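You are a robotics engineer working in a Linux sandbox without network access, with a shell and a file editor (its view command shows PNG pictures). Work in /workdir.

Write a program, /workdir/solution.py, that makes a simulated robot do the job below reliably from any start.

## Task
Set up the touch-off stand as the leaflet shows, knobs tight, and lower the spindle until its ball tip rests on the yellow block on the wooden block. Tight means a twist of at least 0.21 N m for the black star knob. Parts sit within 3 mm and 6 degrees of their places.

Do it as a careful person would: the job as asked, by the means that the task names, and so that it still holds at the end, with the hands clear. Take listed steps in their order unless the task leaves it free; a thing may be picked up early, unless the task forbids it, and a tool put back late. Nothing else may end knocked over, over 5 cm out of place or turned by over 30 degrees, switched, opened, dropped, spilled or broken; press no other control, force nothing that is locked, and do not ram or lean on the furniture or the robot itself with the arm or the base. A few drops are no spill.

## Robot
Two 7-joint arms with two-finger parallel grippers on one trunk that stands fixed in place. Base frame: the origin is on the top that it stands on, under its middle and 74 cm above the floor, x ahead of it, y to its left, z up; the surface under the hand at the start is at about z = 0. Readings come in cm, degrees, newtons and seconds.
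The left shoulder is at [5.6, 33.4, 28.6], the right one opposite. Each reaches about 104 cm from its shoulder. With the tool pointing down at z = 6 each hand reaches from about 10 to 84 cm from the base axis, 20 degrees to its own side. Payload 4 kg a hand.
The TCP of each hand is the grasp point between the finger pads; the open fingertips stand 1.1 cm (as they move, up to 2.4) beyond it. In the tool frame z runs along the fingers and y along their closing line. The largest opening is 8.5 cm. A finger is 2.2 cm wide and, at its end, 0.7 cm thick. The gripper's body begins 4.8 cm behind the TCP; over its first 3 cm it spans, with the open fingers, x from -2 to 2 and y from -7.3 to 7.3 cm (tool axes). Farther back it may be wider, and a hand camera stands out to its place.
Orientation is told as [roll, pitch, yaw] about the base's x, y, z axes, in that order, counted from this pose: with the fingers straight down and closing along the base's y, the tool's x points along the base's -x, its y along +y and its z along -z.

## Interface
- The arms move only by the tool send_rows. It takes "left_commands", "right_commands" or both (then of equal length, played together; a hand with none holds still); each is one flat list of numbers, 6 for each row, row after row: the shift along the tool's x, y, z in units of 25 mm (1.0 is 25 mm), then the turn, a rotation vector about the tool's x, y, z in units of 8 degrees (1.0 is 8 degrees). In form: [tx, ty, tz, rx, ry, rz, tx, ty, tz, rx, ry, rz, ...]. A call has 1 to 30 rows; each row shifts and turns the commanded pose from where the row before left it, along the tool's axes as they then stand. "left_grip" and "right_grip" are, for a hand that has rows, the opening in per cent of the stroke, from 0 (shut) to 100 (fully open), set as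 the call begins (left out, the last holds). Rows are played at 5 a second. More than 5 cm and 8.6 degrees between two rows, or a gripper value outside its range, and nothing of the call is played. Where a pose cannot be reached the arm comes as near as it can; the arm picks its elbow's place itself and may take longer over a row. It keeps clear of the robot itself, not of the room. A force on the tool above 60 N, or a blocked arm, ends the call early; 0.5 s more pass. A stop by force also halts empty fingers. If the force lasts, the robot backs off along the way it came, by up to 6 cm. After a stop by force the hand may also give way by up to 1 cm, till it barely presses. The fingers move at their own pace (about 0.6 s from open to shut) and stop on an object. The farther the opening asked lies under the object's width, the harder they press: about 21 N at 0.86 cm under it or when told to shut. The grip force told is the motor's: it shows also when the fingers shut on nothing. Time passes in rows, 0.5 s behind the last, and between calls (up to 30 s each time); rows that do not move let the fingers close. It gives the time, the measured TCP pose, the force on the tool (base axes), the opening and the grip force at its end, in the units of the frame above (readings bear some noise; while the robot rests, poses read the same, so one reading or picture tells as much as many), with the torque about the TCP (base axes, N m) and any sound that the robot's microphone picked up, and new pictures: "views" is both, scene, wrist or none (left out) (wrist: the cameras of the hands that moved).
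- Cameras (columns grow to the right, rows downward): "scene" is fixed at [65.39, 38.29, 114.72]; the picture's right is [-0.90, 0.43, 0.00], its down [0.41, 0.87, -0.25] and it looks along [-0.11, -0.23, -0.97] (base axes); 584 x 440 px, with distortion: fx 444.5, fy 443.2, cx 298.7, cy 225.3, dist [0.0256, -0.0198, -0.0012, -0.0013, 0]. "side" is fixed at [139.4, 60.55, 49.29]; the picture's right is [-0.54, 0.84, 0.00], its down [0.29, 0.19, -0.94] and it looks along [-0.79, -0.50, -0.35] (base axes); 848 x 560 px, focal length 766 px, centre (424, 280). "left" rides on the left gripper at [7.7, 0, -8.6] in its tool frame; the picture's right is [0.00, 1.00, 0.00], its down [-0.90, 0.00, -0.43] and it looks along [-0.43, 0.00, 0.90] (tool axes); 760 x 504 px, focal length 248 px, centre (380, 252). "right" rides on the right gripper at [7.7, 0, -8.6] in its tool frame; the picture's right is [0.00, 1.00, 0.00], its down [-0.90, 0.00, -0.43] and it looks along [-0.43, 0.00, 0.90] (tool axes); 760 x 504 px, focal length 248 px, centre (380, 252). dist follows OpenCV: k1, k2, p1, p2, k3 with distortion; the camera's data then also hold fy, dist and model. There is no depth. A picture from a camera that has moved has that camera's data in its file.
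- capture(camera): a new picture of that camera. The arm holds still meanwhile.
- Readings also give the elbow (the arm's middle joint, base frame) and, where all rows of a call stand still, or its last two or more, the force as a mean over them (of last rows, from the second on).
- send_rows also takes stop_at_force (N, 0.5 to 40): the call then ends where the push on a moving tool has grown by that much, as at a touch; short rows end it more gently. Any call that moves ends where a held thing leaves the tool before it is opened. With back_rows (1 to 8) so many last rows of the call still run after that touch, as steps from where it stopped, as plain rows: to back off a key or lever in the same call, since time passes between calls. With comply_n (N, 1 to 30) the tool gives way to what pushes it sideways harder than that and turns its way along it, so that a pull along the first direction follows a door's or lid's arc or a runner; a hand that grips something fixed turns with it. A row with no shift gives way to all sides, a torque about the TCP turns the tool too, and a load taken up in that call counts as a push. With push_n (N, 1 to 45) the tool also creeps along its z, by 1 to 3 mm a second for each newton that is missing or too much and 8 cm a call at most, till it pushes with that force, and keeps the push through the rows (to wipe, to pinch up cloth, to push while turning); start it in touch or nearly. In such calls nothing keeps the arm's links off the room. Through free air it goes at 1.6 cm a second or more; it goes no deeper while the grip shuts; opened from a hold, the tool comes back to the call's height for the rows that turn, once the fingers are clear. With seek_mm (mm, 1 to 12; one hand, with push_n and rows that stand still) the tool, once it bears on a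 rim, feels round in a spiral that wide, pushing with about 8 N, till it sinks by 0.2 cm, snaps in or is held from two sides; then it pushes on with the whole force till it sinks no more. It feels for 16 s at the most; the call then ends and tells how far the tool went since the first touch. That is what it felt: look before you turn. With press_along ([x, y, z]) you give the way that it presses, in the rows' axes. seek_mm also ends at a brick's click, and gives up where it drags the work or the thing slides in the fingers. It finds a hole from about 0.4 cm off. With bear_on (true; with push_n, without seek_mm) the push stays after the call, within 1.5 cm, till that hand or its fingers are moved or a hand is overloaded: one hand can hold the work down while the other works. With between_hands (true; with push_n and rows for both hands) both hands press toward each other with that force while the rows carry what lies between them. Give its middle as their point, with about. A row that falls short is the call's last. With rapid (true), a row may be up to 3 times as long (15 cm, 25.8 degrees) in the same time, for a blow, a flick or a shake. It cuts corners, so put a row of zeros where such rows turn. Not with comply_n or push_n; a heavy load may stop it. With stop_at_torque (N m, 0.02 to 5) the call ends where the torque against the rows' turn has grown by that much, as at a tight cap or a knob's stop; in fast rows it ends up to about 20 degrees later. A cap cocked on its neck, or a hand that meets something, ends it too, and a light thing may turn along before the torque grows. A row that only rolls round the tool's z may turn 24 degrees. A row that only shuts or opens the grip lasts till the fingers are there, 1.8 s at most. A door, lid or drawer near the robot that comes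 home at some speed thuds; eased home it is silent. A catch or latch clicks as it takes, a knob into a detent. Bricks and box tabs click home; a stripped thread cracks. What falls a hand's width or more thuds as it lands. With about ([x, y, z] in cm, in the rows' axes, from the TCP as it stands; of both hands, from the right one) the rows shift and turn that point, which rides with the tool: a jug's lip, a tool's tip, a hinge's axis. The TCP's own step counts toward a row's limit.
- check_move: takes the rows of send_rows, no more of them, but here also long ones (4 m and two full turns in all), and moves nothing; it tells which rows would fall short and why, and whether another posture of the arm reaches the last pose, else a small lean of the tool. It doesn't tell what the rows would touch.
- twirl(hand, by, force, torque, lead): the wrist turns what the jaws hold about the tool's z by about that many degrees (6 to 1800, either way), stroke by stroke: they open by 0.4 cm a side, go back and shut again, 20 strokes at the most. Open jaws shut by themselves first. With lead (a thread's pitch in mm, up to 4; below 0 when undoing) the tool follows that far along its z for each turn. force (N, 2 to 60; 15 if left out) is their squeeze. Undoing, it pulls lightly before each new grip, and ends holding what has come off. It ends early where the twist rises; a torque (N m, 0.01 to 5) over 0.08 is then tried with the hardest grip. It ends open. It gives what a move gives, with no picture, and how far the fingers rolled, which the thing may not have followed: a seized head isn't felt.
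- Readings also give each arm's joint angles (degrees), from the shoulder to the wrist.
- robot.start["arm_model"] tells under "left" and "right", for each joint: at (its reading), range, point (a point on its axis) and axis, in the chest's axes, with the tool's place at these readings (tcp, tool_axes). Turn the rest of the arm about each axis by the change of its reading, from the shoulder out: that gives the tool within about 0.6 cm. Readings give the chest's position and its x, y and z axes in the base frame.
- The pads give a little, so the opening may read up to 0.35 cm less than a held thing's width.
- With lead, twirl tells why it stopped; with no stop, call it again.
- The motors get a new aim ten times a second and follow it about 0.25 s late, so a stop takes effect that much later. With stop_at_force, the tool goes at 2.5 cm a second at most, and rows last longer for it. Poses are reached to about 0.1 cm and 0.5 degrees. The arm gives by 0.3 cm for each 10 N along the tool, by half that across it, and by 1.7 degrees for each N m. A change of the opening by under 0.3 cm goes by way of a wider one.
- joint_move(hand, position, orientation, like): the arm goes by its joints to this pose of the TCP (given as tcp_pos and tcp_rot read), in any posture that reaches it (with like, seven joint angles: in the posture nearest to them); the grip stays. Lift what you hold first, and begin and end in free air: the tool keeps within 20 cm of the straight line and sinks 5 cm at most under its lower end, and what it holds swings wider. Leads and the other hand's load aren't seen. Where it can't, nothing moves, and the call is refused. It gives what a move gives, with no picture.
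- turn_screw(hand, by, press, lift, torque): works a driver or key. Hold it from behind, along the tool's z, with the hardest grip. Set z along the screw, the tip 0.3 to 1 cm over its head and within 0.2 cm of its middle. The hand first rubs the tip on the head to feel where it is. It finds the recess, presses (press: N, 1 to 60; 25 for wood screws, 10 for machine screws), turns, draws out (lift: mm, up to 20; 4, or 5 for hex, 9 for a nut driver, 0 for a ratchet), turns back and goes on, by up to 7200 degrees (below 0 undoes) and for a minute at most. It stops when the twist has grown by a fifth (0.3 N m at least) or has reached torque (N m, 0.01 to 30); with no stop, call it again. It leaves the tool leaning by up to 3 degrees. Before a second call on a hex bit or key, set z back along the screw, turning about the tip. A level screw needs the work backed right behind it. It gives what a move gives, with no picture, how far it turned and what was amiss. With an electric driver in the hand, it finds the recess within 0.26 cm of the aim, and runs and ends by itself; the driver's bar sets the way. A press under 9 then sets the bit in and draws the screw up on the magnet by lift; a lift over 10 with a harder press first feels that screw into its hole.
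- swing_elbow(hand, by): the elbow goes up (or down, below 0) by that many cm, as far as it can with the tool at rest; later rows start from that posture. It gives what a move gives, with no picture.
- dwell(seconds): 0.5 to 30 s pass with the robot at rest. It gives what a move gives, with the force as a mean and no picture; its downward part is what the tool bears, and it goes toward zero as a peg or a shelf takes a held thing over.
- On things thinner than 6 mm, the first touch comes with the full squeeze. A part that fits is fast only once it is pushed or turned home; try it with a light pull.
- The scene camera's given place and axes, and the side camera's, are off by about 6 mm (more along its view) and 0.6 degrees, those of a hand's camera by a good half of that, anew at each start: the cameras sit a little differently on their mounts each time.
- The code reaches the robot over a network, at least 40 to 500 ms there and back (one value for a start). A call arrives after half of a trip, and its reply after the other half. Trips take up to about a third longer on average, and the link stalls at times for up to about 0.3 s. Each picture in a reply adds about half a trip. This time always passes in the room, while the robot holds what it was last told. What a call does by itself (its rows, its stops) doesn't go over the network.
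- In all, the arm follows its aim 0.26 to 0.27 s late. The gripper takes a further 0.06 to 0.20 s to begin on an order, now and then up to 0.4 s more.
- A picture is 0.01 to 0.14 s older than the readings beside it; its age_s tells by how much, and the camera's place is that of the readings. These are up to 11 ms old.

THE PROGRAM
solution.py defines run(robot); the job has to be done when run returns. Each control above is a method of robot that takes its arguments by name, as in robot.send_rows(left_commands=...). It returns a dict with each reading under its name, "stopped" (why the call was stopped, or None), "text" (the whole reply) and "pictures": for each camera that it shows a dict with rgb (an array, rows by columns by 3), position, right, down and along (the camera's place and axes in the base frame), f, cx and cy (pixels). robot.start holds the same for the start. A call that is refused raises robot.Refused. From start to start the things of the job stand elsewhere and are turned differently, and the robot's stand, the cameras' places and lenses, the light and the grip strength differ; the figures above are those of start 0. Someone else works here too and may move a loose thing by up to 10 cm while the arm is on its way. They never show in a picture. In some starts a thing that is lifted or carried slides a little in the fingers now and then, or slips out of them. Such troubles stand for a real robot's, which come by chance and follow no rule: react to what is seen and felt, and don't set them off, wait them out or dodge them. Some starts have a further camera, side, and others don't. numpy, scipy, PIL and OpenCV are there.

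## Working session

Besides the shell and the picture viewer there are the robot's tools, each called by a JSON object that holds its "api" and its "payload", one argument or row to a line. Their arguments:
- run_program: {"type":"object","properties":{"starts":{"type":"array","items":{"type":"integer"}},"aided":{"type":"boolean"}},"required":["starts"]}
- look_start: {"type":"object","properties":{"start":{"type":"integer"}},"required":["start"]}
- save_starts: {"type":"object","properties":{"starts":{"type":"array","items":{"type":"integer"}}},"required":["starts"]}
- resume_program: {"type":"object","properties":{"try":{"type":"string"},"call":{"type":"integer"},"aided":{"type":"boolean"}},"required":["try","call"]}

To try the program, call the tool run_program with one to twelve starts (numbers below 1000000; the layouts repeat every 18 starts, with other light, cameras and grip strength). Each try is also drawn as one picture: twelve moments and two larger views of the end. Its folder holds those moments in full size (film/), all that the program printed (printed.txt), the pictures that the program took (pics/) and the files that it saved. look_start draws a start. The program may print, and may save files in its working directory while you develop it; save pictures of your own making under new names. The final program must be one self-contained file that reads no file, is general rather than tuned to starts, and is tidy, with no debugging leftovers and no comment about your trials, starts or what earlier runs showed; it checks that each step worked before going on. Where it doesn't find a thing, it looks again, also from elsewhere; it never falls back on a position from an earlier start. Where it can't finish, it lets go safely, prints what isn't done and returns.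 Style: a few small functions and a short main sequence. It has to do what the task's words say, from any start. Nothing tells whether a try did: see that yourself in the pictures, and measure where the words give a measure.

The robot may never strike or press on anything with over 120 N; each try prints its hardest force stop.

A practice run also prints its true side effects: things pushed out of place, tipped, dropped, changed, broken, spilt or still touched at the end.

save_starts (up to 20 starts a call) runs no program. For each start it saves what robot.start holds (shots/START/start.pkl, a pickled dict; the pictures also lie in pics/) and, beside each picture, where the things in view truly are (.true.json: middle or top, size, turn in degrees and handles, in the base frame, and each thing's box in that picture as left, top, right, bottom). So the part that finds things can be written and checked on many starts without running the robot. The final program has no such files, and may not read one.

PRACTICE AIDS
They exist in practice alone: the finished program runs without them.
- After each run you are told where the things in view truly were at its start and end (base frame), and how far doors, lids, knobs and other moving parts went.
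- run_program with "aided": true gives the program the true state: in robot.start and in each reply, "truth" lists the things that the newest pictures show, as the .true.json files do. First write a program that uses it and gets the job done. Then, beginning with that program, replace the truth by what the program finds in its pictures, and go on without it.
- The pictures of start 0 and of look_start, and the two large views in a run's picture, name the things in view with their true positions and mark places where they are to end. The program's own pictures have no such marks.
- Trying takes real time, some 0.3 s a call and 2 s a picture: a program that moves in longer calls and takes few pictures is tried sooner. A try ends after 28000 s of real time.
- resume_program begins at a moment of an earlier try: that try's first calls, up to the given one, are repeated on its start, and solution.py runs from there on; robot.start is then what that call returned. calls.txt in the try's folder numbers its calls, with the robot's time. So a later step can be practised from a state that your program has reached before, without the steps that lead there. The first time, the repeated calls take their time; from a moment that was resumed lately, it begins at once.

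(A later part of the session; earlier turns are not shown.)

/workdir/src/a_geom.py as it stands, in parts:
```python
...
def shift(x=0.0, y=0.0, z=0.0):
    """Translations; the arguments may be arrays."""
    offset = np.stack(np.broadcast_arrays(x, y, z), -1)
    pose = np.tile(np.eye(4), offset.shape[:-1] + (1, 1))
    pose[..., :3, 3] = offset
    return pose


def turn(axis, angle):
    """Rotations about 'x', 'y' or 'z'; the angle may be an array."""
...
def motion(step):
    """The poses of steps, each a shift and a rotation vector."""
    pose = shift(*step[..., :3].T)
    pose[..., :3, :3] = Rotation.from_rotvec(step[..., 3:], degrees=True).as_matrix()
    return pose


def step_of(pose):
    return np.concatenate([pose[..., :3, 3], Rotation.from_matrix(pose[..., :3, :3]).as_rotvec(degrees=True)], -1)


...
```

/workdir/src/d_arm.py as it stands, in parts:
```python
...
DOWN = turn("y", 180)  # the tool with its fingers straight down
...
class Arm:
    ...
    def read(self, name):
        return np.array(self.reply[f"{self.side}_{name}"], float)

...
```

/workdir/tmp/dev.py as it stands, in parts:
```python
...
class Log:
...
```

```bash
cd /workdir; cut -c1-220 runs/012_start109/printed.txt | tail -n +12 | head -90
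```

```text
  [21 t44/90]     spindle 
  [24 t69/112] recognise spindle merit 0.79 shown 1.00 moved [ 0.05 -0.06  0.  ] tilt 90
  [24 t69/112] study spindle [48.79  7.25  3.22] 
  [31 t84/125] picked spindle left tilt 8 width 3.66 off [ 0.03  0.   -0.07  0.    0.1   0.  ]
  [33 t86/131] gauge 0.69 0.43 0.50 0.44 0.48 slid [0.15 0.   1.16] ry 12.9 
      stop 37 send_rows stopped in row 6 (left hand): the force on the tool changed by as much [51.97, 31.91, 3.46] [-0.4, 0.0, -3.9] [0.17, 0.0, -0.02] []
  [37 t96/142] lowered True off [ 0.04  0.05 -0.03  0.43 -0.18  0.19] tool tilt 21
  [39 t101/147] laid down
  [42 t105/153] recognise wooden block merit 0.84 shown 0.94 moved [0.01 0.04 0.  ] tilt 0
  [42 t105/153] study wooden block [68.   20.12  2.05] 
  [49 t119/166] picked wooden block left tilt 7 width 5.38 off [-0.02 -0.    0.01  0.   -0.1   0.  ]
  [52 t124/174] gauge 0.76 0.82 0.82 0.81 0.81 slid [0. 0. 0.] ry 0.0 
      stop 56 send_rows stopped in row 10 (left hand): the force on the tool changed by as muc [49.83, 9.5, 5.46] [0.1, 0.3, 1.0] [0.02, 0.04, 0.05] []
  [56 t136/188] lowered True off [-0.   -0.   -0.   -0.    0.    0.11] tool tilt 7
  [59 t144/196] seated? wooden block True 0.78 [ 0.11 -0.01 -0.03  0.08 -0.57 -0.55] 
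  [59 t144/196] == installed wooden block True cpu 29
  [62 t149/202] recognise yellow block merit 0.90 shown 1.00 moved [-0.07 -0.01  0.  ] tilt 0
  [62 t149/202] study yellow block [83.3  27.07  1.2 ] 
  [69 t164/215] picked yellow block left tilt 15 width 5.96 off [ 0.07 -0.   -0.03 -0.   -0.    0.  ]
  [72 t170/224] gauge 0.80 0.82 0.82 0.84 0.83 slid [-0.  0. -0.] ry 0.0 
      stop 76 send_rows stopped in row 7 (left hand): the force on the tool changed by as much [50.04, 9.83, 7.94] [-0.4, 0.1, -0.4] [0.0, 0.01, -0.01] []
  [76 t180/236] lowered True off [ 0.04  0.04  0.03 -0.4  -0.1   0.19] tool tilt 15
  [79 t187/243] seated? yellow block True 0.78 [-0.04  0.01  0.11  0.6  -0.14  0.19] 
  [79 t187/243] == installed yellow block True cpu 30
  [83 t197/252] recognise bridge merit 0.83 shown 1.00 moved [0.11 0.06 0.  ] tilt 0
  [83 t197/252] study bridge [85.45  0.15  0.8 ] 
  [94 t229/285] drag done
  [94 t229/285] make_reachable done
  [97 t234/292] recognise bridge merit 0.94 shown 1.00 moved [-0.03 -0.21  0.  ] tilt 0
  [97 t234/292] study bridge [68.17  9.49  0.8 ] 
  [104 t249/310] picked bridge left tilt 0 width 5.4 off [ 0.05  0.    0.04  0.   -0.2   0.  ]
  [107 t254/320] gauge 0.76 0.85 0.86 0.85 0.86 slid [-0.   -0.   -0.06] ry 0.0 
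      stop 111 send_rows stopped in row 15 (left hand): the force on the tool changed by as muc [50.07, 9.48, 14.24] [0.6, 0.0, -1.0] [-0.01, 0.39, -0.14] []
  [111 t263/330] lowered True off [ 0.03 -0.02  0.05 -0.   -0.21 -0.09] tool tilt 0
  [114 t268/336] seated? bridge True 0.86 [-0.02  0.07  0.    0.   -0.08 -0.05] 
  [114 t268/336] == installed bridge True cpu 33
  [117 t272/342] recognise first knob merit 0.70 shown 1.00 moved [-0.02 -0.13  0.  ] tilt 0
  [117 t272/342] study first knob [16.67  4.28  1.15] 
  [124 t287/356] picked first knob left tilt 0 width 2.99 off [-0.04  0.    0.06  0.    0.    0.  ]
  [126 t290/362] gauge 0.53 0.63 0.64 0.64 0.63 slid [-0.  0.  0.] ry 0.0 
      stop 130 send_rows stopped in row 7 (left hand): the force on the tool changed by as much [58.78, 9.56, 17.11] [0.1, -1.5, -3.7] [0.13, -0.08, -0.01] []
  [130 t298/370] lowered True off [ 0.05  0.01  0.01  0.   -0.4   0.1 ] tool tilt 0
      twirl 131 130.0 2 the grip shut on nothing [58.73, 9.8, 18.21] [27.3, 41.9, 7.7, 68.3, -5.9, 70.4, 5.2] []
      twirl 132 0.0 0 the jaws are shut, and hold nothing [58.73, 9.8, 18.21] [27.3, 41.9, 7.7, 68.3, -5.9, 70.4, 5.2] []
the knob did not screw down
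  [137 t329/401] recognise first knob merit 0.63 shown 0.92 moved [ 0.07  0.01 -0.76] tilt 0
  [137 t329/401] study first knob [58.85  9.53 14.55] 
      stop 144 send_rows stopped in row 1 (left hand): the force on the tool changed by as much [58.78, 9.54, 16.72] [-1.1, 0.2, 0.1] [-0.01, -0.01, -0.05] []
  [144 t341/412] picked first knob left tilt 0 width 3.21 off [-0.07  0.    0.04  0.   -0.3   0.  ]
  [146 t342/415] gauge 0.54 0.69 0.59 0.71 0.58 slid [-0.01  0.   -0.05] ry 2.9 
      stop 147 send_rows stopped in row 2 (left hand): the arm was blocked; the commanded pose  [58.82, 9.54, 16.78] [-0.1, -0.5, 0.4] [0.0, -0.21, -0.06] []
  [147 t344/417] lowered True off [ 0.11 -0.01 -0.3  -0.1  -0.   -0.11] tool tilt 6
      twirl 148 880.0 6 None [58.93, 9.44, 16.34] [7.6, 53.6, -40.7, 59.4, 31.2, 82.5, 162.8] []
      twirl 149 501.0 5 the twist at the wrist rose to the torque asked for [58.88, 9.45, 16.14] [12.3, 50.7, -27.8, 60.2, 21.5, 79.4, 106.6] []
      twirl 150 -841.0 6 None [58.89, 9.46, 16.35] [39.6, 50.6, 37.1, 61.5, -27.7, 81.8, -164.0] []
the knob did not screw down
  [155 t544/599] recognise first knob merit 0.67 shown 0.91 moved [ 0.12 -0.2  -0.46] tilt 0
  [155 t544/599] study first knob [58.84  9.38 14.55] 
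      stop 162 send_rows stopped in row 1 (left hand): the force on the tool changed by as much [58.8, 9.49, 16.44] [2.2, -0.3, -0.2] [-0.06, 0.2, -0.02] []
  [162 t556/603] picked first knob left tilt 0 width 2.99 off [ 0.09  0.   -0.02 -0.   -0.   -0.  ]
      stop 163 joint_move stopped (left hand): the arm was blocked; the commanded pose is now th [58.9, 9.5, 16.56] [1.6, -0.1, 0.1] [-0.01, -0.08, -0.03] []
the left arm met something on its way
      stop 164 joint_move stopped (left hand): the arm was blocked; the commanded pose is now th [58.91, 9.51, 16.59] [-0.4, -0.2, -1.3] [-0.02, -0.16, 0.02] []
the left arm met something on its way
      stop 165 joint_move stopped (left hand): the arm was blocked; the commanded pose is now th [58.9, 9.52, 16.6] [-0.9, 0.2, 0.8] [0.0, -0.1, -0.01] []
the left arm met something on its way
      stop 166 joint_move stopped (left hand): the arm was blocked; the commanded pose is now th [58.9, 9.52, 16.63] [0.8, -0.7, -2.0] [-0.06, -0.13, -0.02] []
the left arm met something on its way
      stop 167 joint_move stopped (left hand): the arm was blocked; the commanded pose is now th [58.9, 9.53, 16.65] [-3.1, 1.7, 2.4] [-0.03, -0.45, -0.01] []
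the left arm met something on its way
      stop 168 joint_move stopped (left hand): the arm was blocked; the commanded pose is now th [58.9, 9.52, 16.68] [-2.4, 0.8, 0.5] [-0.09, -0.8, -0.01] []
the left arm met something on its way
      stop 169 joint_move stopped (left hand): the arm was blocked; the commanded pose is now th [58.9, 9.52, 16.71] [-0.5, -0.2, -1.2] [-0.05, -0.26, 0.04] []
the left arm met something on its way
      stop 170 joint_move stopped (left hand): the arm was blocked; the commanded pose is now th [58.89, 9.51, 16.74] [-1.2, -0.8, -2.5] [-0.07, -0.34, 0.04] []
the left arm met something on its way
      stop 171 joint_move stopped (left hand): the arm was blocked; the commanded pose is now th [58.89, 9.52, 16.77] [-0.4, 0.6, -3.4] [-0.01, -0.15, 0.02] []
the left arm met something on its way
      stop 172 joint_move stopped (left hand): the arm was blocked; the commanded pose is now th [58.9, 9.53, 16.81] [-2.3, -0.7, 0.7] [-0.03, -0.22, -0.03] []
the left arm met something on its way
      stop 173 joint_move stopped (left hand): the arm was blocked; the commanded pose is now th [58.9, 9.53, 16.84] [-3.9, 2.4, -0.4] [-0.09, -0.72, -0.02] []
the left arm met something on its way
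      stop 174 joint_move stopped (left hand): the arm was blocked; the commanded pose is now th [58.89, 9.54, 16.86] [-2.4, 0.3, -0.2] [0.01, -0.11, -0.01] []
the left arm met something on its way
      stop 175 joint_move stopped (left hand): the arm was blocked; the commanded pose is now th [58.92, 9.56, 16.91] [0.2, 0.1, -2.4] [0.02, -0.07, 0.02] []
the left arm met something on its way
  [177 t578/618] gauge 0.47 0.63 0.60 0.61 0.54 slid [-0.01 -0.    0.13] ry -0.6 
      stop 178 send_rows stopped in row 2 (left hand): the arm was blocked; the commanded pose  [58.92, 9.55, 16.95] [-0.6, 0.3, -2.8] [-0.02, -0.11, 0.0] []
  [178 t579/619] lowered True off [ 0.04 -0.01 -0.36 -0.3  -0.1   0.  ] tool tilt 5
      twirl 179 801.0 6 the twist at the wrist rose to the torque asked for [58.86, 9.4, 16.56] [10.1, 51.1, -33.2, 60.6, 25.5, 79.9, 100.5] []
```

```bash
cd /workdir; for d in runs/012_*; do echo "== $d"; grep -v "^ " $d/printed.txt | sort | uniq -c | tr '\n' ';' | sed 's/  */ /g'; echo; grep -h "REFUSED\|posture differs" $d/printed.txt | cut -c1-150; done; grep -h -B3 "twirl" runs/012_*/printed.txt | grep "gauge\|lowered" | cut -c1-130
```

```text
== runs/012_start100
 1 The stand is set up and the spindle rests on the block.; 1 the bushing did not come home; 1 the knob did not screw down; 1 the second knob needs another grip;
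== runs/012_start101
 1 The stand is set up and the spindle rests on the block.;
== runs/012_start102
 1 The stand is set up and the spindle rests on the block.; 1 the right arm finds no way; 2 the spindle did not come home;
== runs/012_start103
 1 The stand is set up and the spindle rests on the block.; 1 the bushing did not come home; 2 the spindle did not come home;
== runs/012_start104
 1 The stand is set up and the spindle rests on the block.; 1 the left arm met something on its way; 1 the second knob left the fingers; 1 the second knob needs another grip; 3 the spindle did not come home; 1 the spindle left the fingers;
== runs/012_start105
 1 The stand is set up and the spindle rests on the block.; 1 the pictures do not show the stand clearly;
== runs/012_start106
 1 The stand is set up and the spindle rests on the block.;
== runs/012_start107
 1 The stand is set up and the spindle rests on the block.; 1 the bridge left the fingers; 1 the fingers missed the second knob; 1 the spindle did not come home;
== runs/012_start108
 1 The stand is set up and the spindle rests on the block.; 1 the fingers missed the second knob; 3 the second knob left the fingers; 1 the wooden block left the fingers; 1 the yellow block left the fingers;
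== runs/012_start109
 1 Not in place: first knob, second knob, bushing, spindle; 1 the first knob left the fingers; 5 the knob did not screw down; 31 the left arm met something on its way;
== runs/012_start110
 1 The stand is set up and the spindle rests on the block.;
== runs/012_start111
 1 The stand is set up and the spindle rests on the block.; 1 the bushing did not come home;
  [112 t301/398] gauge 0.52 0.64 0.43 0.66 0.52 slid [-0.  0.  0.] ry -0.0 
  [116 t310/408] lowered True off [ 0.05 -0.02 -0.01 -0.1  -0.1   0.  ] tool tilt 0
  [136 t533/628] gauge 0.53 0.70 0.59 0.69 0.61 slid [-0.  0.  0.] ry 0.0 
  [140 t542/633] lowered True off [-0.01  0.    0.01  0.4  -0.1  -0.1 ] tool tilt 0
  [181 t657/700] gauge 0.47 0.60 0.52 0.62 0.51 slid [-0.  0.  0.] ry 0.0 
  [185 t665/705] lowered True off [ 0.09 -0.02 -0.01  0.1  -0.1   0.  ] tool tilt 0
  [94 t224/267] gauge 0.46 0.60 0.58 0.62 0.64 slid [ 0.  0. -0.] ry -0.0 
  [98 t232/276] lowered True off [-0.01 -0.   -0.01 -0.1   0.   -0.  ] tool tilt 0
  [115 t452/505] gauge 0.54 0.62 0.69 0.60 0.68 slid [ 0.  0. -0.] ry 3.4 
  [119 t460/514] lowered True off [ 0.02 -0.    0.   -0.09  0.1  -0.1 ] tool tilt 1
  [112 t244/296] gauge 0.61 0.68 0.65 0.72 0.62 slid [-0.  0.  0.] ry 0.0 
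  [116 t253/307] lowered True off [-0.05 -0.02  0.02  0.   -0.1  -0.1 ] tool tilt 0
  [134 t462/515] gauge 0.58 0.70 0.70 0.70 0.66 slid [0. 0. 0.] ry 0.0 
  [138 t470/523] lowered True off [ 0.03 -0.   -0.03  0.1   0.   -0.1 ] tool tilt 0
  [98 t248/304] gauge 0.64 0.60 0.64 0.64 0.64 slid [0. 0. 0.] ry 0.0 
  [102 t257/314] lowered True off [ 0.06 -0.01  0.03  0.1   0.1  -0.2 ] tool tilt 0
  [120 t476/540] gauge 0.57 0.58 0.61 0.57 0.61 slid [0. 0. 0.] ry -0.0 
  [124 t486/550] lowered True off [ 0.07 -0.01 -0.01 -0.    0.1  -0.  ] tool tilt 0
  [94 t223/266] gauge 0.47 0.69 0.64 0.70 0.60 slid [0. 0. 0.] ry -0.0 
  [98 t232/275] lowered True off [ 0.02  0.07 -0.02 -0.1   0.1  -0.  ] tool tilt 0
  [155 t530/570] gauge 0.56 0.66 0.52 0.66 0.53 slid [0. 0. 0.] ry -0.0 
  [159 t539/575] lowered True off [ 0.08 -0.   -0.02  0.1  -0.2  -0.1 ] tool tilt 0
  [105 t252/288] gauge 0.40 0.56 0.60 0.57 0.58 slid [-0.  0.  0.] ry -0.0 
  [109 t261/298] lowered True off [-0.   0.  -0.   0.1 -0.  -0.1] tool tilt 0
  [127 t476/504] gauge 0.49 0.66 0.65 0.66 0.63 slid [ 0.  0. -0.] ry 0.0 
  [131 t486/513] lowered True off [-0.04  0.    0.02 -0.1   0.   -0.1 ] tool tilt 0
  [112 t280/332] gauge 0.64 0.68 0.56 0.68 0.57 slid [0. 0. 0.] ry 0.0 
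  [116 t289/343] lowered True off [ 0.03  0.05 -0.01  0.1  -0.    0.1 ] tool tilt 0
  [153 t560/600] gauge 0.64 0.66 0.50 0.66 0.53 slid [0. 0. 0.] ry -0.0 
  [157 t570/606] lowered True off [-0.05 -0.04 -0.01 -0.    0.   -0.  ] tool tilt 1
  [113 t258/329] gauge 0.55 0.68 0.66 0.68 0.66 slid [0. 0. 0.] ry -0.0 
  [117 t266/339] lowered True off [-0.04 -0.02 -0.01 -0.1   0.    0.  ] tool tilt 0
  [152 t502/574] gauge 0.49 0.65 0.64 0.65 0.58 slid [0. 0. 0.] ry -0.0 
  [156 t510/584] lowered True off [-0.06 -0.08  0.18  0.    0.1  -0.1 ] tool tilt 0
  [143 t298/377] gauge 0.41 0.55 0.56 0.53 0.58 slid [-0.  0. -0.] ry -0.0 
  [147 t306/385] lowered True off [-0.07 -0.    0.14 -0.1   0.    0.  ] tool tilt 0
  [288 t776/800] gauge 0.51 0.74 0.67 0.72 0.67 slid [-0.    0.    0.19] ry -0.7 
  [292 t785/809] lowered True off [-0.06 -0.09  0.01 -0.   -0.   -0.  ] tool tilt 0
  [126 t290/362] gauge 0.53 0.63 0.64 0.64 0.63 slid [-0.  0.  0.] ry 0.0 
  [130 t298/370] lowered True off [ 0.05  0.01  0.01  0.   -0.4   0.1 ] tool tilt 0
  [146 t342/415] gauge 0.54 0.69 0.59 0.71 0.58 slid [-0.01  0.   -0.05] ry 2.9 
  [147 t344/417] lowered True off [ 0.11 -0.01 -0.3  -0.1  -0.   -0.11] tool tilt 6
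  [177 t578/618] gauge 0.47 0.63 0.60 0.61 0.54 slid [-0.01 -0.    0.13] ry -0.6 
  [178 t579/619] lowered True off [ 0.04 -0.01 -0.36 -0.3  -0.1   0.  ] tool tilt 5
  [195 t725/704] gauge 0.58 0.62 0.48 0.64 0.56 slid [0. 0. 0.] ry -0.0 
  [196 t727/706] lowered True off [ 0.2   0.   -0.33 -0.2  -0.   -0.  ] tool tilt 6
  [224 t893/843] gauge 0.43 0.46 0.42 0.44 0.57 slid [0. 0. 0.] ry -0.0 
  [225 t895/845] lowered True off [ 0.42 -0.   -0.32 -0.5  -0.1   0.01] tool tilt 5
  [93 t227/272] gauge 0.57 0.69 0.54 0.69 0.55 slid [-0.01  0.   -0.09] ry -0.4 
  [97 t237/282] lowered True off [ 0.06  0.03  0.08 -0.1  -0.    0.1 ] tool tilt 0
  [115 t460/501] gauge 0.51 0.60 0.59 0.62 0.52 slid [ 0.    0.   -0.03] ry 0.2 
  [119 t470/511] lowered True off [ 0.01  0.    0.01 -0.1   0.    0.  ] tool tilt 0
  [92 t213/249] gauge 0.56 0.60 0.62 0.59 0.52 slid [0. 0. 0.] ry -0.0 
  [96 t222/257] lowered True off [-0.01 -0.02 -0.01  0.   -0.1  -0.1 ] tool tilt 0
  [133 t482/512] gauge 0.53 0.55 0.55 0.55 0.56 slid [0. 0. 0.] ry 0.0 
  [137 t491/521] lowered True off [ 0.07 -0.04 -0.01 -0.    0.1   0.  ] tool tilt 0
```

```bash
cd /workdir; export OMP_NUM_THREADS=1; sed -n '/== installed first knob/,/== installed second knob/p' runs/012_start100/printed.txt | cut -c1-200; cat > tmp/t52.py <<'E'
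exec(open('/workdir/tmp/dev.py').read())
def show(name,ks,text=False):
    g=Log(name)
    for k in ks:
        n,a,r=g.L[k]
        if isinstance(r,str) or 'left_tcp_pos' not in r: print(k,n,a); continue
        h=a.get('hand') or ('left' if 'left_commands' in a else 'right')
        print(k,n,{x:y for x,y in a.items() if 'commands' not in x and x not in('like','position','orientation','hand')},f"t{r['clock']}",r[h+'_tcp_pos'],r[h+'_tcp_rot'],'w',r[h+'_grip_width'],r[h+'_gripper_force'],'F',r[h+'_contact_force'],'M',r[h+'_moment'],(r['stopped'] or '')[:60])
        if text and n=='twirl': print('      ',[l for l in r['text'].split('\n') if not l.startswith(('left','right','chest','clock'))])
if __name__=='__main__':
    show('012_start109',range(122,151),True); print(); show('012_start100',range(133,150),True); print(); show('012_start100',range(110,121),True)
E
python3 tmp/t52.py
```

```text
  [121 t502/596] == installed first knob True cpu 29
  [127 t515/610] recognise second knob merit 0.80 shown 1.00 moved [-0.15 -0.78  0.  ] tilt 0
  [127 t515/610] study second knob [9.77 7.77 1.15] 
  [134 t530/625] picked second knob right tilt 0 width 2.94 off [-0.04  0.    0.08  0.    0.1   0.  ]
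  [136 t533/628] gauge 0.53 0.70 0.59 0.69 0.61 slid [-0.  0.  0.] ry 0.0 
      stop 140 send_rows stopped in row 7 (right hand): the force on the tool changed by as muc [41.16, 9.47, 17.09] [-2.0, 1.8, -3.4] [-0.14, -0.11, -0.01] []
  [140 t542/633] lowered True off [-0.01  0.    0.01  0.4  -0.1  -0.1 ] tool tilt 0
      twirl 141 190.0 2 the grip shut on nothing [41.18, 9.4, 17.45] [49.4, 38.7, -0.9, 75.8, 0.1, 65.1, -14.7] []
      twirl 142 0.0 0 the jaws are shut, and hold nothing [41.18, 9.4, 17.45] [49.4, 38.7, -0.9, 75.8, 0.1, 65.1, -14.7] []
the knob did not screw down
  [147 t574/652] recognise second knob merit 0.78 shown 0.91 moved [ 2.41  2.18 -0.47] tilt 90
  [147 t574/652] study second knob [43.61 11.67 14.84] 
the second knob needs another grip
  [152 t588/661] recognise second knob merit 0.75 shown 1.00 moved [ 0.17 -0.12  0.  ] tilt 90
  [152 t588/661] study second knob [43.77 11.54 14.84] 
  [159 t604/669] picked second knob left tilt 30 width 3.19 off [ 0.08  0.   -0.01  0.   -0.1   0.  ]
  [161 t614/676] gauge 0.59 0.65 0.45 0.67 0.62 slid [-0.08  0.    0.05] ry -1.4 
      stop 165 send_rows stopped in row 8 (left hand): the force on the tool changed by as much [74.57, 22.18, 2.53] [-1.8, 0.8, 0.9] [-0.02, 0.03, -0.01] []
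  [165 t622/681] lowered True off [ 0.11  0.17 -0.22 -0.24 -0.05  0.44] tool tilt 61
  [167 t627/683] laid down
  [171 t637/689] recognise second knob merit 0.70 shown 1.00 moved [-0.1   0.08  0.22] tilt 0
  [171 t637/689] study second knob [75.75 21.93  1.15] 
  [178 t652/696] picked second knob left tilt 0 width 3.2 off [0.03 0.   0.02 0.   0.   0.  ]
  [181 t657/700] gauge 0.47 0.60 0.52 0.62 0.51 slid [-0.  0.  0.] ry 0.0 
      stop 185 send_rows stopped in row 8 (left hand): the force on the tool changed by as much [41.22, 9.53, 17.13] [-0.3, 0.2, 0.4] [-0.01, -0.01, 0.03] []
  [185 t665/705] lowered True off [ 0.09 -0.02 -0.01  0.1  -0.1   0.  ] tool tilt 0
      twirl 186 880.0 6 None [41.21, 9.5, 16.96] [-8.0, 43.5, -69.2, 101.4, 43.9, 67.4, 175.4] []
      twirl 187 720.0 5 None [41.2, 9.47, 16.68] [-7.4, 43.5, -68.7, 101.5, 44.2, 67.3, 175.3] []
      twirl 188 552.0 6 the twist at the wrist rose to the torque asked for [41.2, 9.51, 16.51] [17.4, 27.4, -23.9, 101.9, 14.3, 54.6, 33.6] []
  [190 t859/820] == installed second knob True cpu 38
122 send_rows {'stop_at_force': 8} t281.0 [16.67, 4.33, 2.95] [0.0, 0.0, 117.2] w 4.93 0.1 F [0.4, 1.1, -0.1] M [0.04, -0.02, 0.0] 
123 send_rows {'left_grip': 0.0} t282.8 [16.67, 4.33, 2.95] [0.0, 0.0, 117.2] w 2.99 33.3 F [-0.1, -0.5, -0.8] M [-0.05, -0.01, -0.01] 
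124 send_rows {'stop_at_force': 15} t286.6 [16.73, 4.27, 11.19] [0.0, 0.0, 117.2] w 2.99 32.9 F [-0.3, -0.8, -0.7] M [0.0, 0.02, -0.01] 
125 joint_move {} t290.4 [58.84, 9.54, 25.03] [0.1, 0.1, 105.1] w 2.99 33.2 F [0.3, -0.2, 0.0] M [-0.01, 0.0, 0.0] 
126 capture {'camera': 'left'}
127 send_rows {'stop_at_force': 6} t293.5 [58.7, 9.53, 20.1] [0.1, 0.0, 105.1] w 2.99 33.3 F [0.0, -0.4, 0.0] M [0.0, -0.04, 0.0] 
128 send_rows {'stop_at_force': 6} t294.9 [58.82, 9.49, 19.05] [0.0, 0.1, 105.1] w 2.99 33.1 F [0.4, 0.3, -0.5] M [0.0, -0.03, -0.02] 
129 send_rows {'stop_at_force': 6} t296.3 [58.81, 9.59, 18.55] [0.0, 0.1, 105.1] w 2.99 32.5 F [-0.1, 0.3, -0.2] M [-0.02, -0.06, 0.02] 
130 send_rows {'stop_at_force': 6} t298.3 [58.78, 9.56, 17.11] [0.1, -0.3, 105.2] w 2.96 32.7 F [0.1, -1.5, -3.7] M [0.13, -0.08, -0.01] stopped in row 7 (left hand): the force on the tool changed 
131 twirl {'by': 1080, 'lead': 1.25, 'torque': 0.3, 'force': 20} t319.6 [58.73, 9.8, 18.21] [0.4, -0.2, 155.2] w 0.0 24.0 F [0.4, 0.2, 0.3] M [0.0, -0.01, 0.02] the grip shut on nothing
       ['fingers rolled: 130.0', 'strokes: 2', 'stopped: the grip shut on nothing']
132 twirl {'by': -220.0, 'lead': -1.25, 'force': 20} t321.7 [58.73, 9.8, 18.21] [0.4, -0.2, 155.2] w 0.0 23.8 F [-0.8, -0.6, -0.6] M [0.0, 0.03, 0.0] the jaws are shut, and hold nothing
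       ['fingers rolled: 0.0', 'strokes: 0', 'stopped: the jaws are shut, and hold nothing']
133 send_rows {'left_grip': 57.64705882352942} t322.9 [58.74, 9.79, 18.24] [0.4, -0.1, 155.2] w 4.96 0.0 F [0.5, 0.0, 0.3] M [0.0, 0.0, 0.01] 
134 send_rows {'stop_at_force': 15} t326.2 [58.54, 9.74, 25.05] [0.4, -0.1, 155.2] w 4.96 0.2 F [0.1, 1.0, -0.2] M [0.0, 0.07, 0.03] 
135 joint_move {} t327.6 [58.83, 9.52, 25.1] [0.0, -0.4, 150.3] w 4.96 0.0 F [0.5, -0.2, -0.1] M [0.0, -0.03, -0.01] 
136 send_rows {'left_grip': 100.0} t328.8 [58.82, 9.52, 25.14] [0.0, -0.4, 150.3] w 8.51 0.0 F [0.6, 0.1, 0.3] M [-0.01, -0.01, 0.0] 
137 capture {'camera': 'left'}
138 send_rows {'left_grip': 57.64705882352942} t331.3 [58.82, 9.52, 25.13] [0.0, -0.4, 150.3] w 4.89 0.0 F [-0.7, -0.3, 0.5] M [0.02, 0.01, 0.0] 
139 send_rows {'stop_at_force': 8} t332.2 [58.78, 9.59, 24.49] [-0.3, -0.2, 147.3] w 4.89 0.0 F [-0.2, -1.3, -0.9] M [0.0, 0.03, -0.01] 
140 send_rows {'stop_at_force': 8} t335.7 [58.98, 9.49, 17.85] [0.0, 0.2, 147.3] w 4.89 0.0 F [-0.2, -1.1, -0.5] M [0.02, 0.0, -0.01] 
141 send_rows {'stop_at_force': 8} t337.1 [58.92, 9.42, 17.04] [0.0, 0.2, 147.3] w 4.89 0.0 F [1.0, 0.0, 0.2] M [0.01, -0.02, -0.02] 
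142 send_rows {'stop_at_force': 8} t338.7 [58.76, 9.58, 16.37] [0.0, 0.2, 147.3] w 4.89 0.0 F [0.2, 0.1, 0.4] M [-0.01, 0.0, 0.02] 
143 send_rows {'left_grip': 0.0} t339.9 [58.79, 9.57, 16.37] [0.1, -0.3, 147.3] w 3.21 32.5 F [0.1, -0.4, 0.5] M [0.0, 0.0, 0.03] 
144 send_rows {'stop_at_force': 15} t340.9 [58.78, 9.54, 16.72] [0.2, -0.3, 147.3] w 3.21 32.6 F [-1.1, 0.2, 0.1] M [-0.01, -0.01, -0.05] stopped in row 1 (left hand): the force on the tool changed 
145 joint_move {} t342.4 [58.82, 9.53, 16.77] [1.6, -5.4, 134.8] w 3.24 32.5 F [21.5, -9.5, -26.8] M [0.03, -0.49, 0.07] 
146 capture {'camera': 'left'}
147 send_rows {'stop_at_force': 6} t343.8 [58.82, 9.54, 16.78] [1.5, -5.4, 134.7] w 3.24 33.3 F [-0.1, -0.5, 0.4] M [0.0, -0.21, -0.06] stopped in row 2 (left hand): the arm was blocked; the comma
148 twirl {'by': 1080, 'lead': 1.25, 'torque': 0.3, 'force': 20} t409.9 [58.93, 9.44, 16.34] [0.3, 5.7, -25.3] w 4.75 0.1 F [0.3, 0.2, -0.6] M [-0.03, 0.02, 0.0] 
       ['stops so far: 1', 'fingers rolled: 880.0', 'strokes: 6']
149 twirl {'by': 1080, 'lead': 1.25, 'torque': 0.3, 'force': 20} t465.3 [58.88, 9.45, 16.14] [5.2, 2.2, 36.4] w 4.75 0.1 F [0.2, -0.2, 1.2] M [-0.01, 0.0, 0.01] the twist at the wrist rose to the torque asked for
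       ['stops so far: 1', 'fingers rolled: 501.0', 'strokes: 5', 'stopped: the twist at the wrist rose to the torque asked for']
150 twirl {'by': -1471.0, 'lead': -1.25, 'force': 20} t538.1 [58.89, 9.46, 16.35] [-0.6, 5.7, -22.7] w 4.4 0.0 F [-0.4, -0.3, -0.4] M [-0.03, 0.0, -0.02] 
       ['stops so far: 1', 'fingers rolled: -841.0', 'strokes: 6']

133 send_rows {'right_grip': 0.0} t526.5 [9.75, 7.73, 2.93] [0.1, 0.1, -134.3] w 2.94 29.7 F [0.0, 0.3, 0.1] M [0.0, 0.0, 0.0] 
134 send_rows {'stop_at_force': 15} t530.4 [9.74, 7.73, 10.96] [0.1, 0.1, -134.3] w 2.94 29.8 F [0.9, 0.0, -0.3] M [0.02, -0.01, 0.03] 
135 joint_move {} t533.2 [41.16, 9.49, 25.1] [0.0, 0.1, -134.7] w 2.94 29.7 F [-0.2, 0.5, 0.0] M [0.02, -0.02, 0.0] 
136 capture {'camera': 'right'}
137 send_rows {'stop_at_force': 6} t536.6 [41.1, 9.46, 19.88] [0.0, 0.0, -134.8] w 2.94 29.5 F [-0.1, -0.5, -0.5] M [0.01, -0.03, 0.01] 
138 send_rows {'stop_at_force': 6} t538.0 [41.2, 9.43, 19.13] [0.0, 0.1, -134.8] w 2.94 30.5 F [-0.3, 0.4, -1.0] M [0.0, -0.04, 0.03] 
139 send_rows {'stop_at_force': 6} t539.7 [40.95, 9.46, 18.46] [0.0, 0.1, -134.7] w 2.94 29.6 F [0.5, 0.4, -1.1] M [-0.01, 0.0, 0.0] 
140 send_rows {'stop_at_force': 6} t541.8 [41.16, 9.47, 17.09] [0.4, 0.0, -134.8] w 2.98 29.3 F [-2.0, 1.8, -3.4] M [-0.14, -0.11, -0.01] stopped in row 7 (right hand): the force on the tool changed
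141 twirl {'by': 1080, 'lead': 1.25, 'torque': 0.3, 'force': 20} t563.9 [41.18, 9.4, 17.45] [-0.6, 0.2, -144.6] w 0.0 24.3 F [-0.6, 0.0, 1.2] M [0.04, 0.03, 0.02] the grip shut on nothing
       ['fingers rolled: 190.0', 'strokes: 2', 'stopped: the grip shut on nothing']
142 twirl {'by': -280.0, 'lead': -1.25, 'force': 20} t566.0 [41.18, 9.4, 17.45] [-0.6, 0.2, -144.6] w 0.0 24.4 F [-0.2, -0.9, 0.1] M [0.0, -0.01, -0.03] the jaws are shut, and hold nothing
       ['fingers rolled: 0.0', 'strokes: 0', 'stopped: the jaws are shut, and hold nothing']
143 send_rows {'right_grip': 57.64705882352942} t567.3 [41.18, 9.4, 17.45] [-0.6, 0.2, -144.6] w 4.89 0.0 F [-0.1, 0.3, -0.2] M [0.01, -0.01, -0.03] 
144 send_rows {'stop_at_force': 15} t571.0 [41.31, 9.39, 25.11] [-0.6, 0.3, -144.6] w 4.89 0.1 F [-0.8, -0.7, 0.4] M [-0.02, 0.0, -0.01] 
145 joint_move {} t572.6 [41.18, 9.46, 25.19] [0.5, 0.0, -149.9] w 4.89 0.1 F [-0.4, 0.6, 0.5] M [-0.01, -0.04, 0.02] 
146 send_rows {'right_grip': 100.0} t573.9 [41.2, 9.45, 25.14] [0.4, -0.1, -149.8] w 8.47 0.0 F [-0.1, 0.0, -0.3] M [0.03, 0.01, -0.01] 
147 capture {'camera': 'right'}
148 joint_move {} t580.0 [42.26, -24.47, 53.15] [-7.9, 6.1, 172.4] w 8.47 0.0 F [-0.8, 0.6, 1.3] M [0.0, 0.0, 0.05] 
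149 joint_move {} t581.5 [34.31, -27.0, 64.75] [-10.1, 25.1, 169.6] w 8.47 0.0 F [0.5, 0.0, -0.1] M [-0.01, 0.01, -0.01] 

110 send_rows {'stop_at_force': 15} t297.8 [26.44, 2.03, 11.05] [-0.4, 0.1, 117.9] w 3.05 30.0 F [-0.3, 1.0, -1.1] M [0.02, -0.01, -0.01] 
111 joint_move {} t301.2 [58.8, 9.53, 25.07] [0.2, 0.1, 105.2] w 3.05 30.0 F [-0.4, -0.6, -1.0] M [0.02, 0.0, 0.0] 
112 capture {'camera': 'left'}
113 send_rows {'stop_at_force': 6} t304.5 [58.83, 9.46, 20.2] [0.2, 0.1, 105.2] w 3.05 29.9 F [-0.5, -0.2, 0.6] M [0.01, 0.0, 0.0] 
114 send_rows {'stop_at_force': 6} t306.0 [58.72, 9.52, 19.02] [0.2, 0.1, 105.2] w 3.05 29.5 F [-0.1, 0.2, 0.0] M [-0.02, 0.02, -0.02] 
115 send_rows {'stop_at_force': 6} t307.5 [58.88, 9.54, 18.54] [0.2, 0.0, 105.2] w 3.05 29.5 F [0.0, -1.0, -0.4] M [-0.01, 0.0, 0.03] 
116 send_rows {'stop_at_force': 6} t309.8 [58.8, 9.55, 17.14] [0.1, 0.0, 105.2] w 3.01 29.3 F [0.6, 0.5, 0.2] M [0.02, 0.0, 0.02] stopped in row 8 (left hand): the force on the tool changed 
117 twirl {'by': 1080, 'lead': 1.25, 'torque': 0.3, 'force': 20} t371.4 [58.8, 9.49, 16.96] [1.0, 0.5, -25.5] w 4.4 0.0 F [0.0, 0.1, -0.2] M [0.02, 0.0, -0.01] 
       ['fingers rolled: 850.0', 'strokes: 6']
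118 twirl {'by': 1080, 'lead': 1.25, 'torque': 0.3, 'force': 20} t431.5 [58.79, 9.49, 16.77] [0.8, 0.3, -26.0] w 4.4 0.0 F [-0.4, 0.5, -0.4] M [0.01, -0.01, 0.01] 
       ['fingers rolled: 720.0', 'strokes: 5']
119 twirl {'by': 1080, 'lead': 1.25, 'torque': 0.3, 'force': 20} t496.9 [58.84, 9.47, 16.56] [-1.0, -0.9, 168.4] w 4.44 0.1 F [0.2, 0.2, 0.7] M [0.01, 0.01, -0.02] the twist at the wrist rose to the torque asked for
       ['fingers rolled: 578.0', 'strokes: 6', 'stopped: the twist at the wrist rose to the torque asked for']
120 send_rows {'left_grip': 57.64705882352942} t498.0 [58.84, 9.47, 16.56] [-1.0, -0.9, 168.4] w 4.91 0.0 F [0.4, -0.4, 0.8] M [0.0, 0.02, -0.02] 
```

```bash
cd /workdir; export OMP_NUM_THREADS=1; cat > tmp/t53.py <<'E'
exec(open('/workdir/tmp/dev.py').read())
import os
def P(r,h):
    roll,pitch,yaw=r[h+'_tcp_rot']; return shift(*r[h+'_tcp_pos'])@turn('z',yaw)@turn('y',pitch)@turn('x',roll)@DOWN
seqs=[]
for d in sorted(glob.glob('/workdir/runs/012_*')):
    L=pickle.load(open(d+'/log.pkl','rb')); cmd={}; cur={}
    for k,(n,a,r) in enumerate(L):
        if isinstance(r,str) or n in('capture','start'): continue
        h=a.get('hand') or ('left' if 'left_commands' in a else 'right')
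        if n=='joint_move':
            cmd[h]=shift(*a['position'])@turn('z',a['orientation'][2])@turn('y',a['orientation'][1])@turn('x',a['orientation'][0])@DOWN; cur[h]=[]; seqs.append((os.path.basename(d),k,cur[h])); kind='J'; ln=0
        elif n=='send_rows' and cmd.get(h) is not None:
            rows=np.reshape(a[h+'_commands'],(-1,6))*[2.5,2.5,2.5,8,8,8]
            for row in rows: cmd[h]=cmd[h]@motion(row)
            kind='R' if rows.any() else 'g'; ln=norm(rows[0,:3])
        else: cmd[h]=None; continue
        if r['stopped'] or 'push_n' in a: cmd[h]=None; continue
        cur[h].append((kind,ln,(P(r,h)-cmd[h])[:3,3],step_of(inv(cmd[h])@P(r,h))[3:],k))
pickle.dump(seqs,open('/workdir/tmp/seqs.pkl','wb'))
for name,k,s in [x for x in seqs if len(x[2])>3][:24]: print(name[4:],k,' '.join(f"{c}{l:.1f}{np.round(e*100).astype(int)}" for c,l,e,_,_ in s))
import collections; G=collections.defaultdict(list); H=collections.defaultdict(list)
for name,k,s in seqs:
    for i,(c,l,e,ro,_) in enumerate(s):
        t=c+('' if c!='R' else 'f' if l>.55 else 'm' if l>.27 else 's'); G[t].append(np.r_[e,ro])
        if i and c=='R': H[(s[i-1][0],t)].append(np.r_[s[i-1][2],e])
for t,v in G.items(): print(t,len(v),'mean',np.mean(v,0),'std',np.std(v,0))
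for t,v in H.items(): v=np.array(v); print(t,len(v),'corr',np.array([np.corrcoef(v[:,j],v[:,3+j])[0,1] for j in range(3)]),'std e',v[:,3:].std(0),'std diff',(v[:,3:]-v[:,:3]).std(0))
E
python3 tmp/t53.py
```

```text
start100 23 J0.0[3 4 3] g0.0[1 0 5] g0.0[0 2 4] R0.1[ 9 -1 -2] R0.5[-11   4   2] R0.2[-10   8   4] R0.1[-3  5  2] g0.0[-8  0  9] R2.0[-5  5  8]
start100 34 J0.0[-5  2  7] R0.8[ 0  1 -6] R0.2[ 6  9 -5] R0.1[ 0 11 -4]
start100 45 J0.0[-1  0 -4] g0.0[ 0  0 -1] g0.0[0 0 0] R0.1[1 7 2] R0.5[0 4 9] R0.2[7 3 5] R0.1[-8  4  3] g0.0[0 5 9] R2.0[-4 -2 -2]
start100 55 J0.0[-3 -2  1] R0.8[-6 -5 -4] R0.3[-8 -4  2] R0.1[-12   3  -8]
start100 69 J0.0[ 3 -4  0] g0.0[ 0 -2 -2] R0.0[-7  6 -1] R0.5[-2 14 -6] R0.2[ 4 -3  0] R0.9[ 23 -18  63] R0.3[ 0 12  4] g0.0[ 2 13  8] R1.6[-22  -5   7]
start100 78 J0.0[-1  3 -1] g0.0[ 0  4 -2] g0.0[ 0  4 -2] R0.3[ 2 -3 -5] R0.5[11 -4 -5] R0.2[-1 -9 -4] R0.1[-4 -6  5] g0.0[-6 -7  9] R2.0[-18 -12  14]
start100 89 J0.0[-1 -3 -3] R0.7[-1 -2  4] R0.3[-9  4  1] R0.1[ 1 -1  5]
start100 101 J0.0[-3  0 -1] g0.0[ 0 -3  0] g0.0[-1 -2  0] R0.1[-7 -1 -2] R0.5[-12  -3  -1] R0.2[ 2  6 -3] R0.1[ 4  9 -6] g0.0[ 5  9 -4] R1.6[-12  12   0]
start100 111 J0.0[ 1  3 -8] R0.7[ 3 -2 -3] R0.3[-5  0 -6] R0.1[ 3  3 -7]
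start100 125 J0.0[-2 -2 -5] g0.0[ 2 -1 -4] g0.0[ 2 -1 -4] R0.4[ -4  10 -13] R0.5[18 -2  8] R0.2[ 5 -2  4] R0.1[ 5 -5 -3] g0.0[ 4 -6 -4] R1.6[ 3 -4 -5]
start100 135 J0.0[0 4 2] R0.7[ -6   5 -18] R0.2[-3  3 -3] R0.1[-24   4  -5]
start100 150 J0.0[-2 -5  3] g0.0[ 0 -5  2] g0.0[ 0 -5  3] R0.1[ 3  1 -2] R0.5[ 9 13  1] R0.2[-4  9 -7] R0.1[ -4  19 -10] g0.0[ -5  18 -10] R1.6[-5  3 -1]
start100 160 J0.0[-2 -1 -8] R0.8[ 6 11  0] R0.3[ 4  0 -8] R0.1[ 1 -2 -7]
start100 169 J0.0[ 0 -7  0] g0.0[ 0 -5 -3] g0.0[ 0 -5 -3] R0.1[4 4 2] R0.5[ 3 -9 -7] R0.2[11  4 -2] R0.1[ 7  0 -7] g0.0[ 9  0 -4] R1.9[  8 -19  -8]
start100 180 J0.0[-3 -6  4] R0.7[ 0  6 -5] R0.3[-12   1  -1] R0.1[-4 -1  6]
start100 193 J0.0[ 0  0 -4] g0.0[ 4 -1  0] g0.0[ 4 -1 -1] R0.0[-15   6  -6] R0.5[ 9 -1 -5] R0.2[ 4 -3 -2] R0.1[ 5  4 -3] g0.0[ 5  6 -3] R1.6[-17  17   2]
start100 204 J0.0[ 6 -3  2] R0.8[  9  11 -14] R0.2[-1 -1  2] R0.1[-7 -3 -2]
start100 212 J0.0[ 5 -4  0] R0.8[-13   4  -7] R0.3[-1 -2  6] R0.1[ 3 -8  3]
start100 221 J0.0[-3 -2 -7] g0.0[1 0 6] g0.0[ 1 -1  3] R0.0[ 5  1 -3] R0.5[ -4 -12  -2] R0.2[ 4  2 -6] R0.1[ 1 10  2] g0.0[0 9 0] R2.0[-1  7  5]
start100 232 J0.0[-4 -4 -3] R0.6[ -7   1 -18] R0.2[ -9  -1 -12] R0.1[-7 10  1]
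start101 22 J0.0[-2  2 -1] g0.0[-1  2  1] g0.0[-1  2  0] R0.1[-1  2 -1] R0.5[  3  -8 -15] R0.2[-4 -1 -9] R0.1[ 1  3 -4] g0.0[ 2  4 -3] R2.0[ 1 -1 -9]
start101 33 J0.0[ 2 -2  4] R0.8[ 0 -4  0] R0.3[-1 -2  6] R0.1[10 -9  6]
start101 42 J0.0[ 0  1 -4] g0.0[ 0  1 -4] g0.0[ 0  1 -4] R0.0[8 2 2] R0.5[ 3 -6 -2] R0.2[12  6  6] R0.1[11  3  6] g0.0[8 5 8] R2.0[ 3 10 11]
start101 53 J0.0[ -2 -11   0] R0.8[ -7   2 -18] R0.2[ 6 -1 -8] R0.1[-8  5 -2]
J 481 mean [-0.02 -0.   -0.09  0.05  0.01  0.  ] std [0.26 0.13 0.81 0.61 0.4  0.17]
g 414 mean [-0.    0.   -0.   -0.01  0.01  0.01] std [0.04 0.04 0.04 0.13 0.12 0.14]
Rs 485 mean [-0.    0.   -0.01  0.   -0.   -0.  ] std [0.06 0.05 0.06 0.15 0.16 0.16]
Rm 165 mean [ 0.   -0.01 -0.02  0.01 -0.01 -0.  ] std [0.07 0.06 0.07 0.15 0.15 0.16]
Rf 209 mean [-0.01 -0.   -0.01 -0.01  0.01  0.01] std [0.08 0.07 0.09 0.14 0.14 0.14]
('g', 'Rs') 100 corr [ 0.13 -0.06 -0.12] std e [0.05 0.04 0.04] std diff [0.05 0.05 0.05]
('R', 'Rm') 156 corr [0.21 0.2  0.01] std e [0.07 0.06 0.07] std diff [0.07 0.07 0.08]
('R', 'Rs') 383 corr [0.38 0.4  0.45] std e [0.06 0.05 0.06] std diff [0.07 0.06 0.07]
('g', 'Rf') 104 corr [0.39 0.44 0.32] std e [0.09 0.08 0.09] std diff [0.08 0.07 0.09]
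('J', 'Rf') 102 corr [-0.12  0.12 -0.02] std e [0.05 0.06 0.06] std diff [0.07 0.07 0.07]
('R', 'Rf') 3 corr [ 0.95 -0.39 -0.33] std e [0.16 0.14 0.26] std diff [0.12 0.15 0.36]
('g', 'Rm') 8 corr [-0.34 -0.04  0.22] std e [0.03 0.05 0.06] std diff [0.05 0.06 0.05]
('J', 'Rs') 2 corr [ 1.  1. -1.] std e [0.09 0.03 0.08] std diff [0.05 0.03 0.1 ]
('J', 'Rm') 1 corr [nan nan nan] std e [0. 0. 0.] std diff [0. 0. 0.]
numpy/lib/_function_base_impl.py:3057: RuntimeWarning: Degrees of freedom <= 0 for slice
  c = cov(x, y, rowvar, dtype=dtype)
numpy/lib/_function_base_impl.py:2914: RuntimeWarning: divide by zero encountered in divide
  c *= np.true_divide(1, fact)
numpy/lib/_function_base_impl.py:2914: RuntimeWarning: invalid value encountered in multiply
  c *= np.true_divide(1, fact)
```

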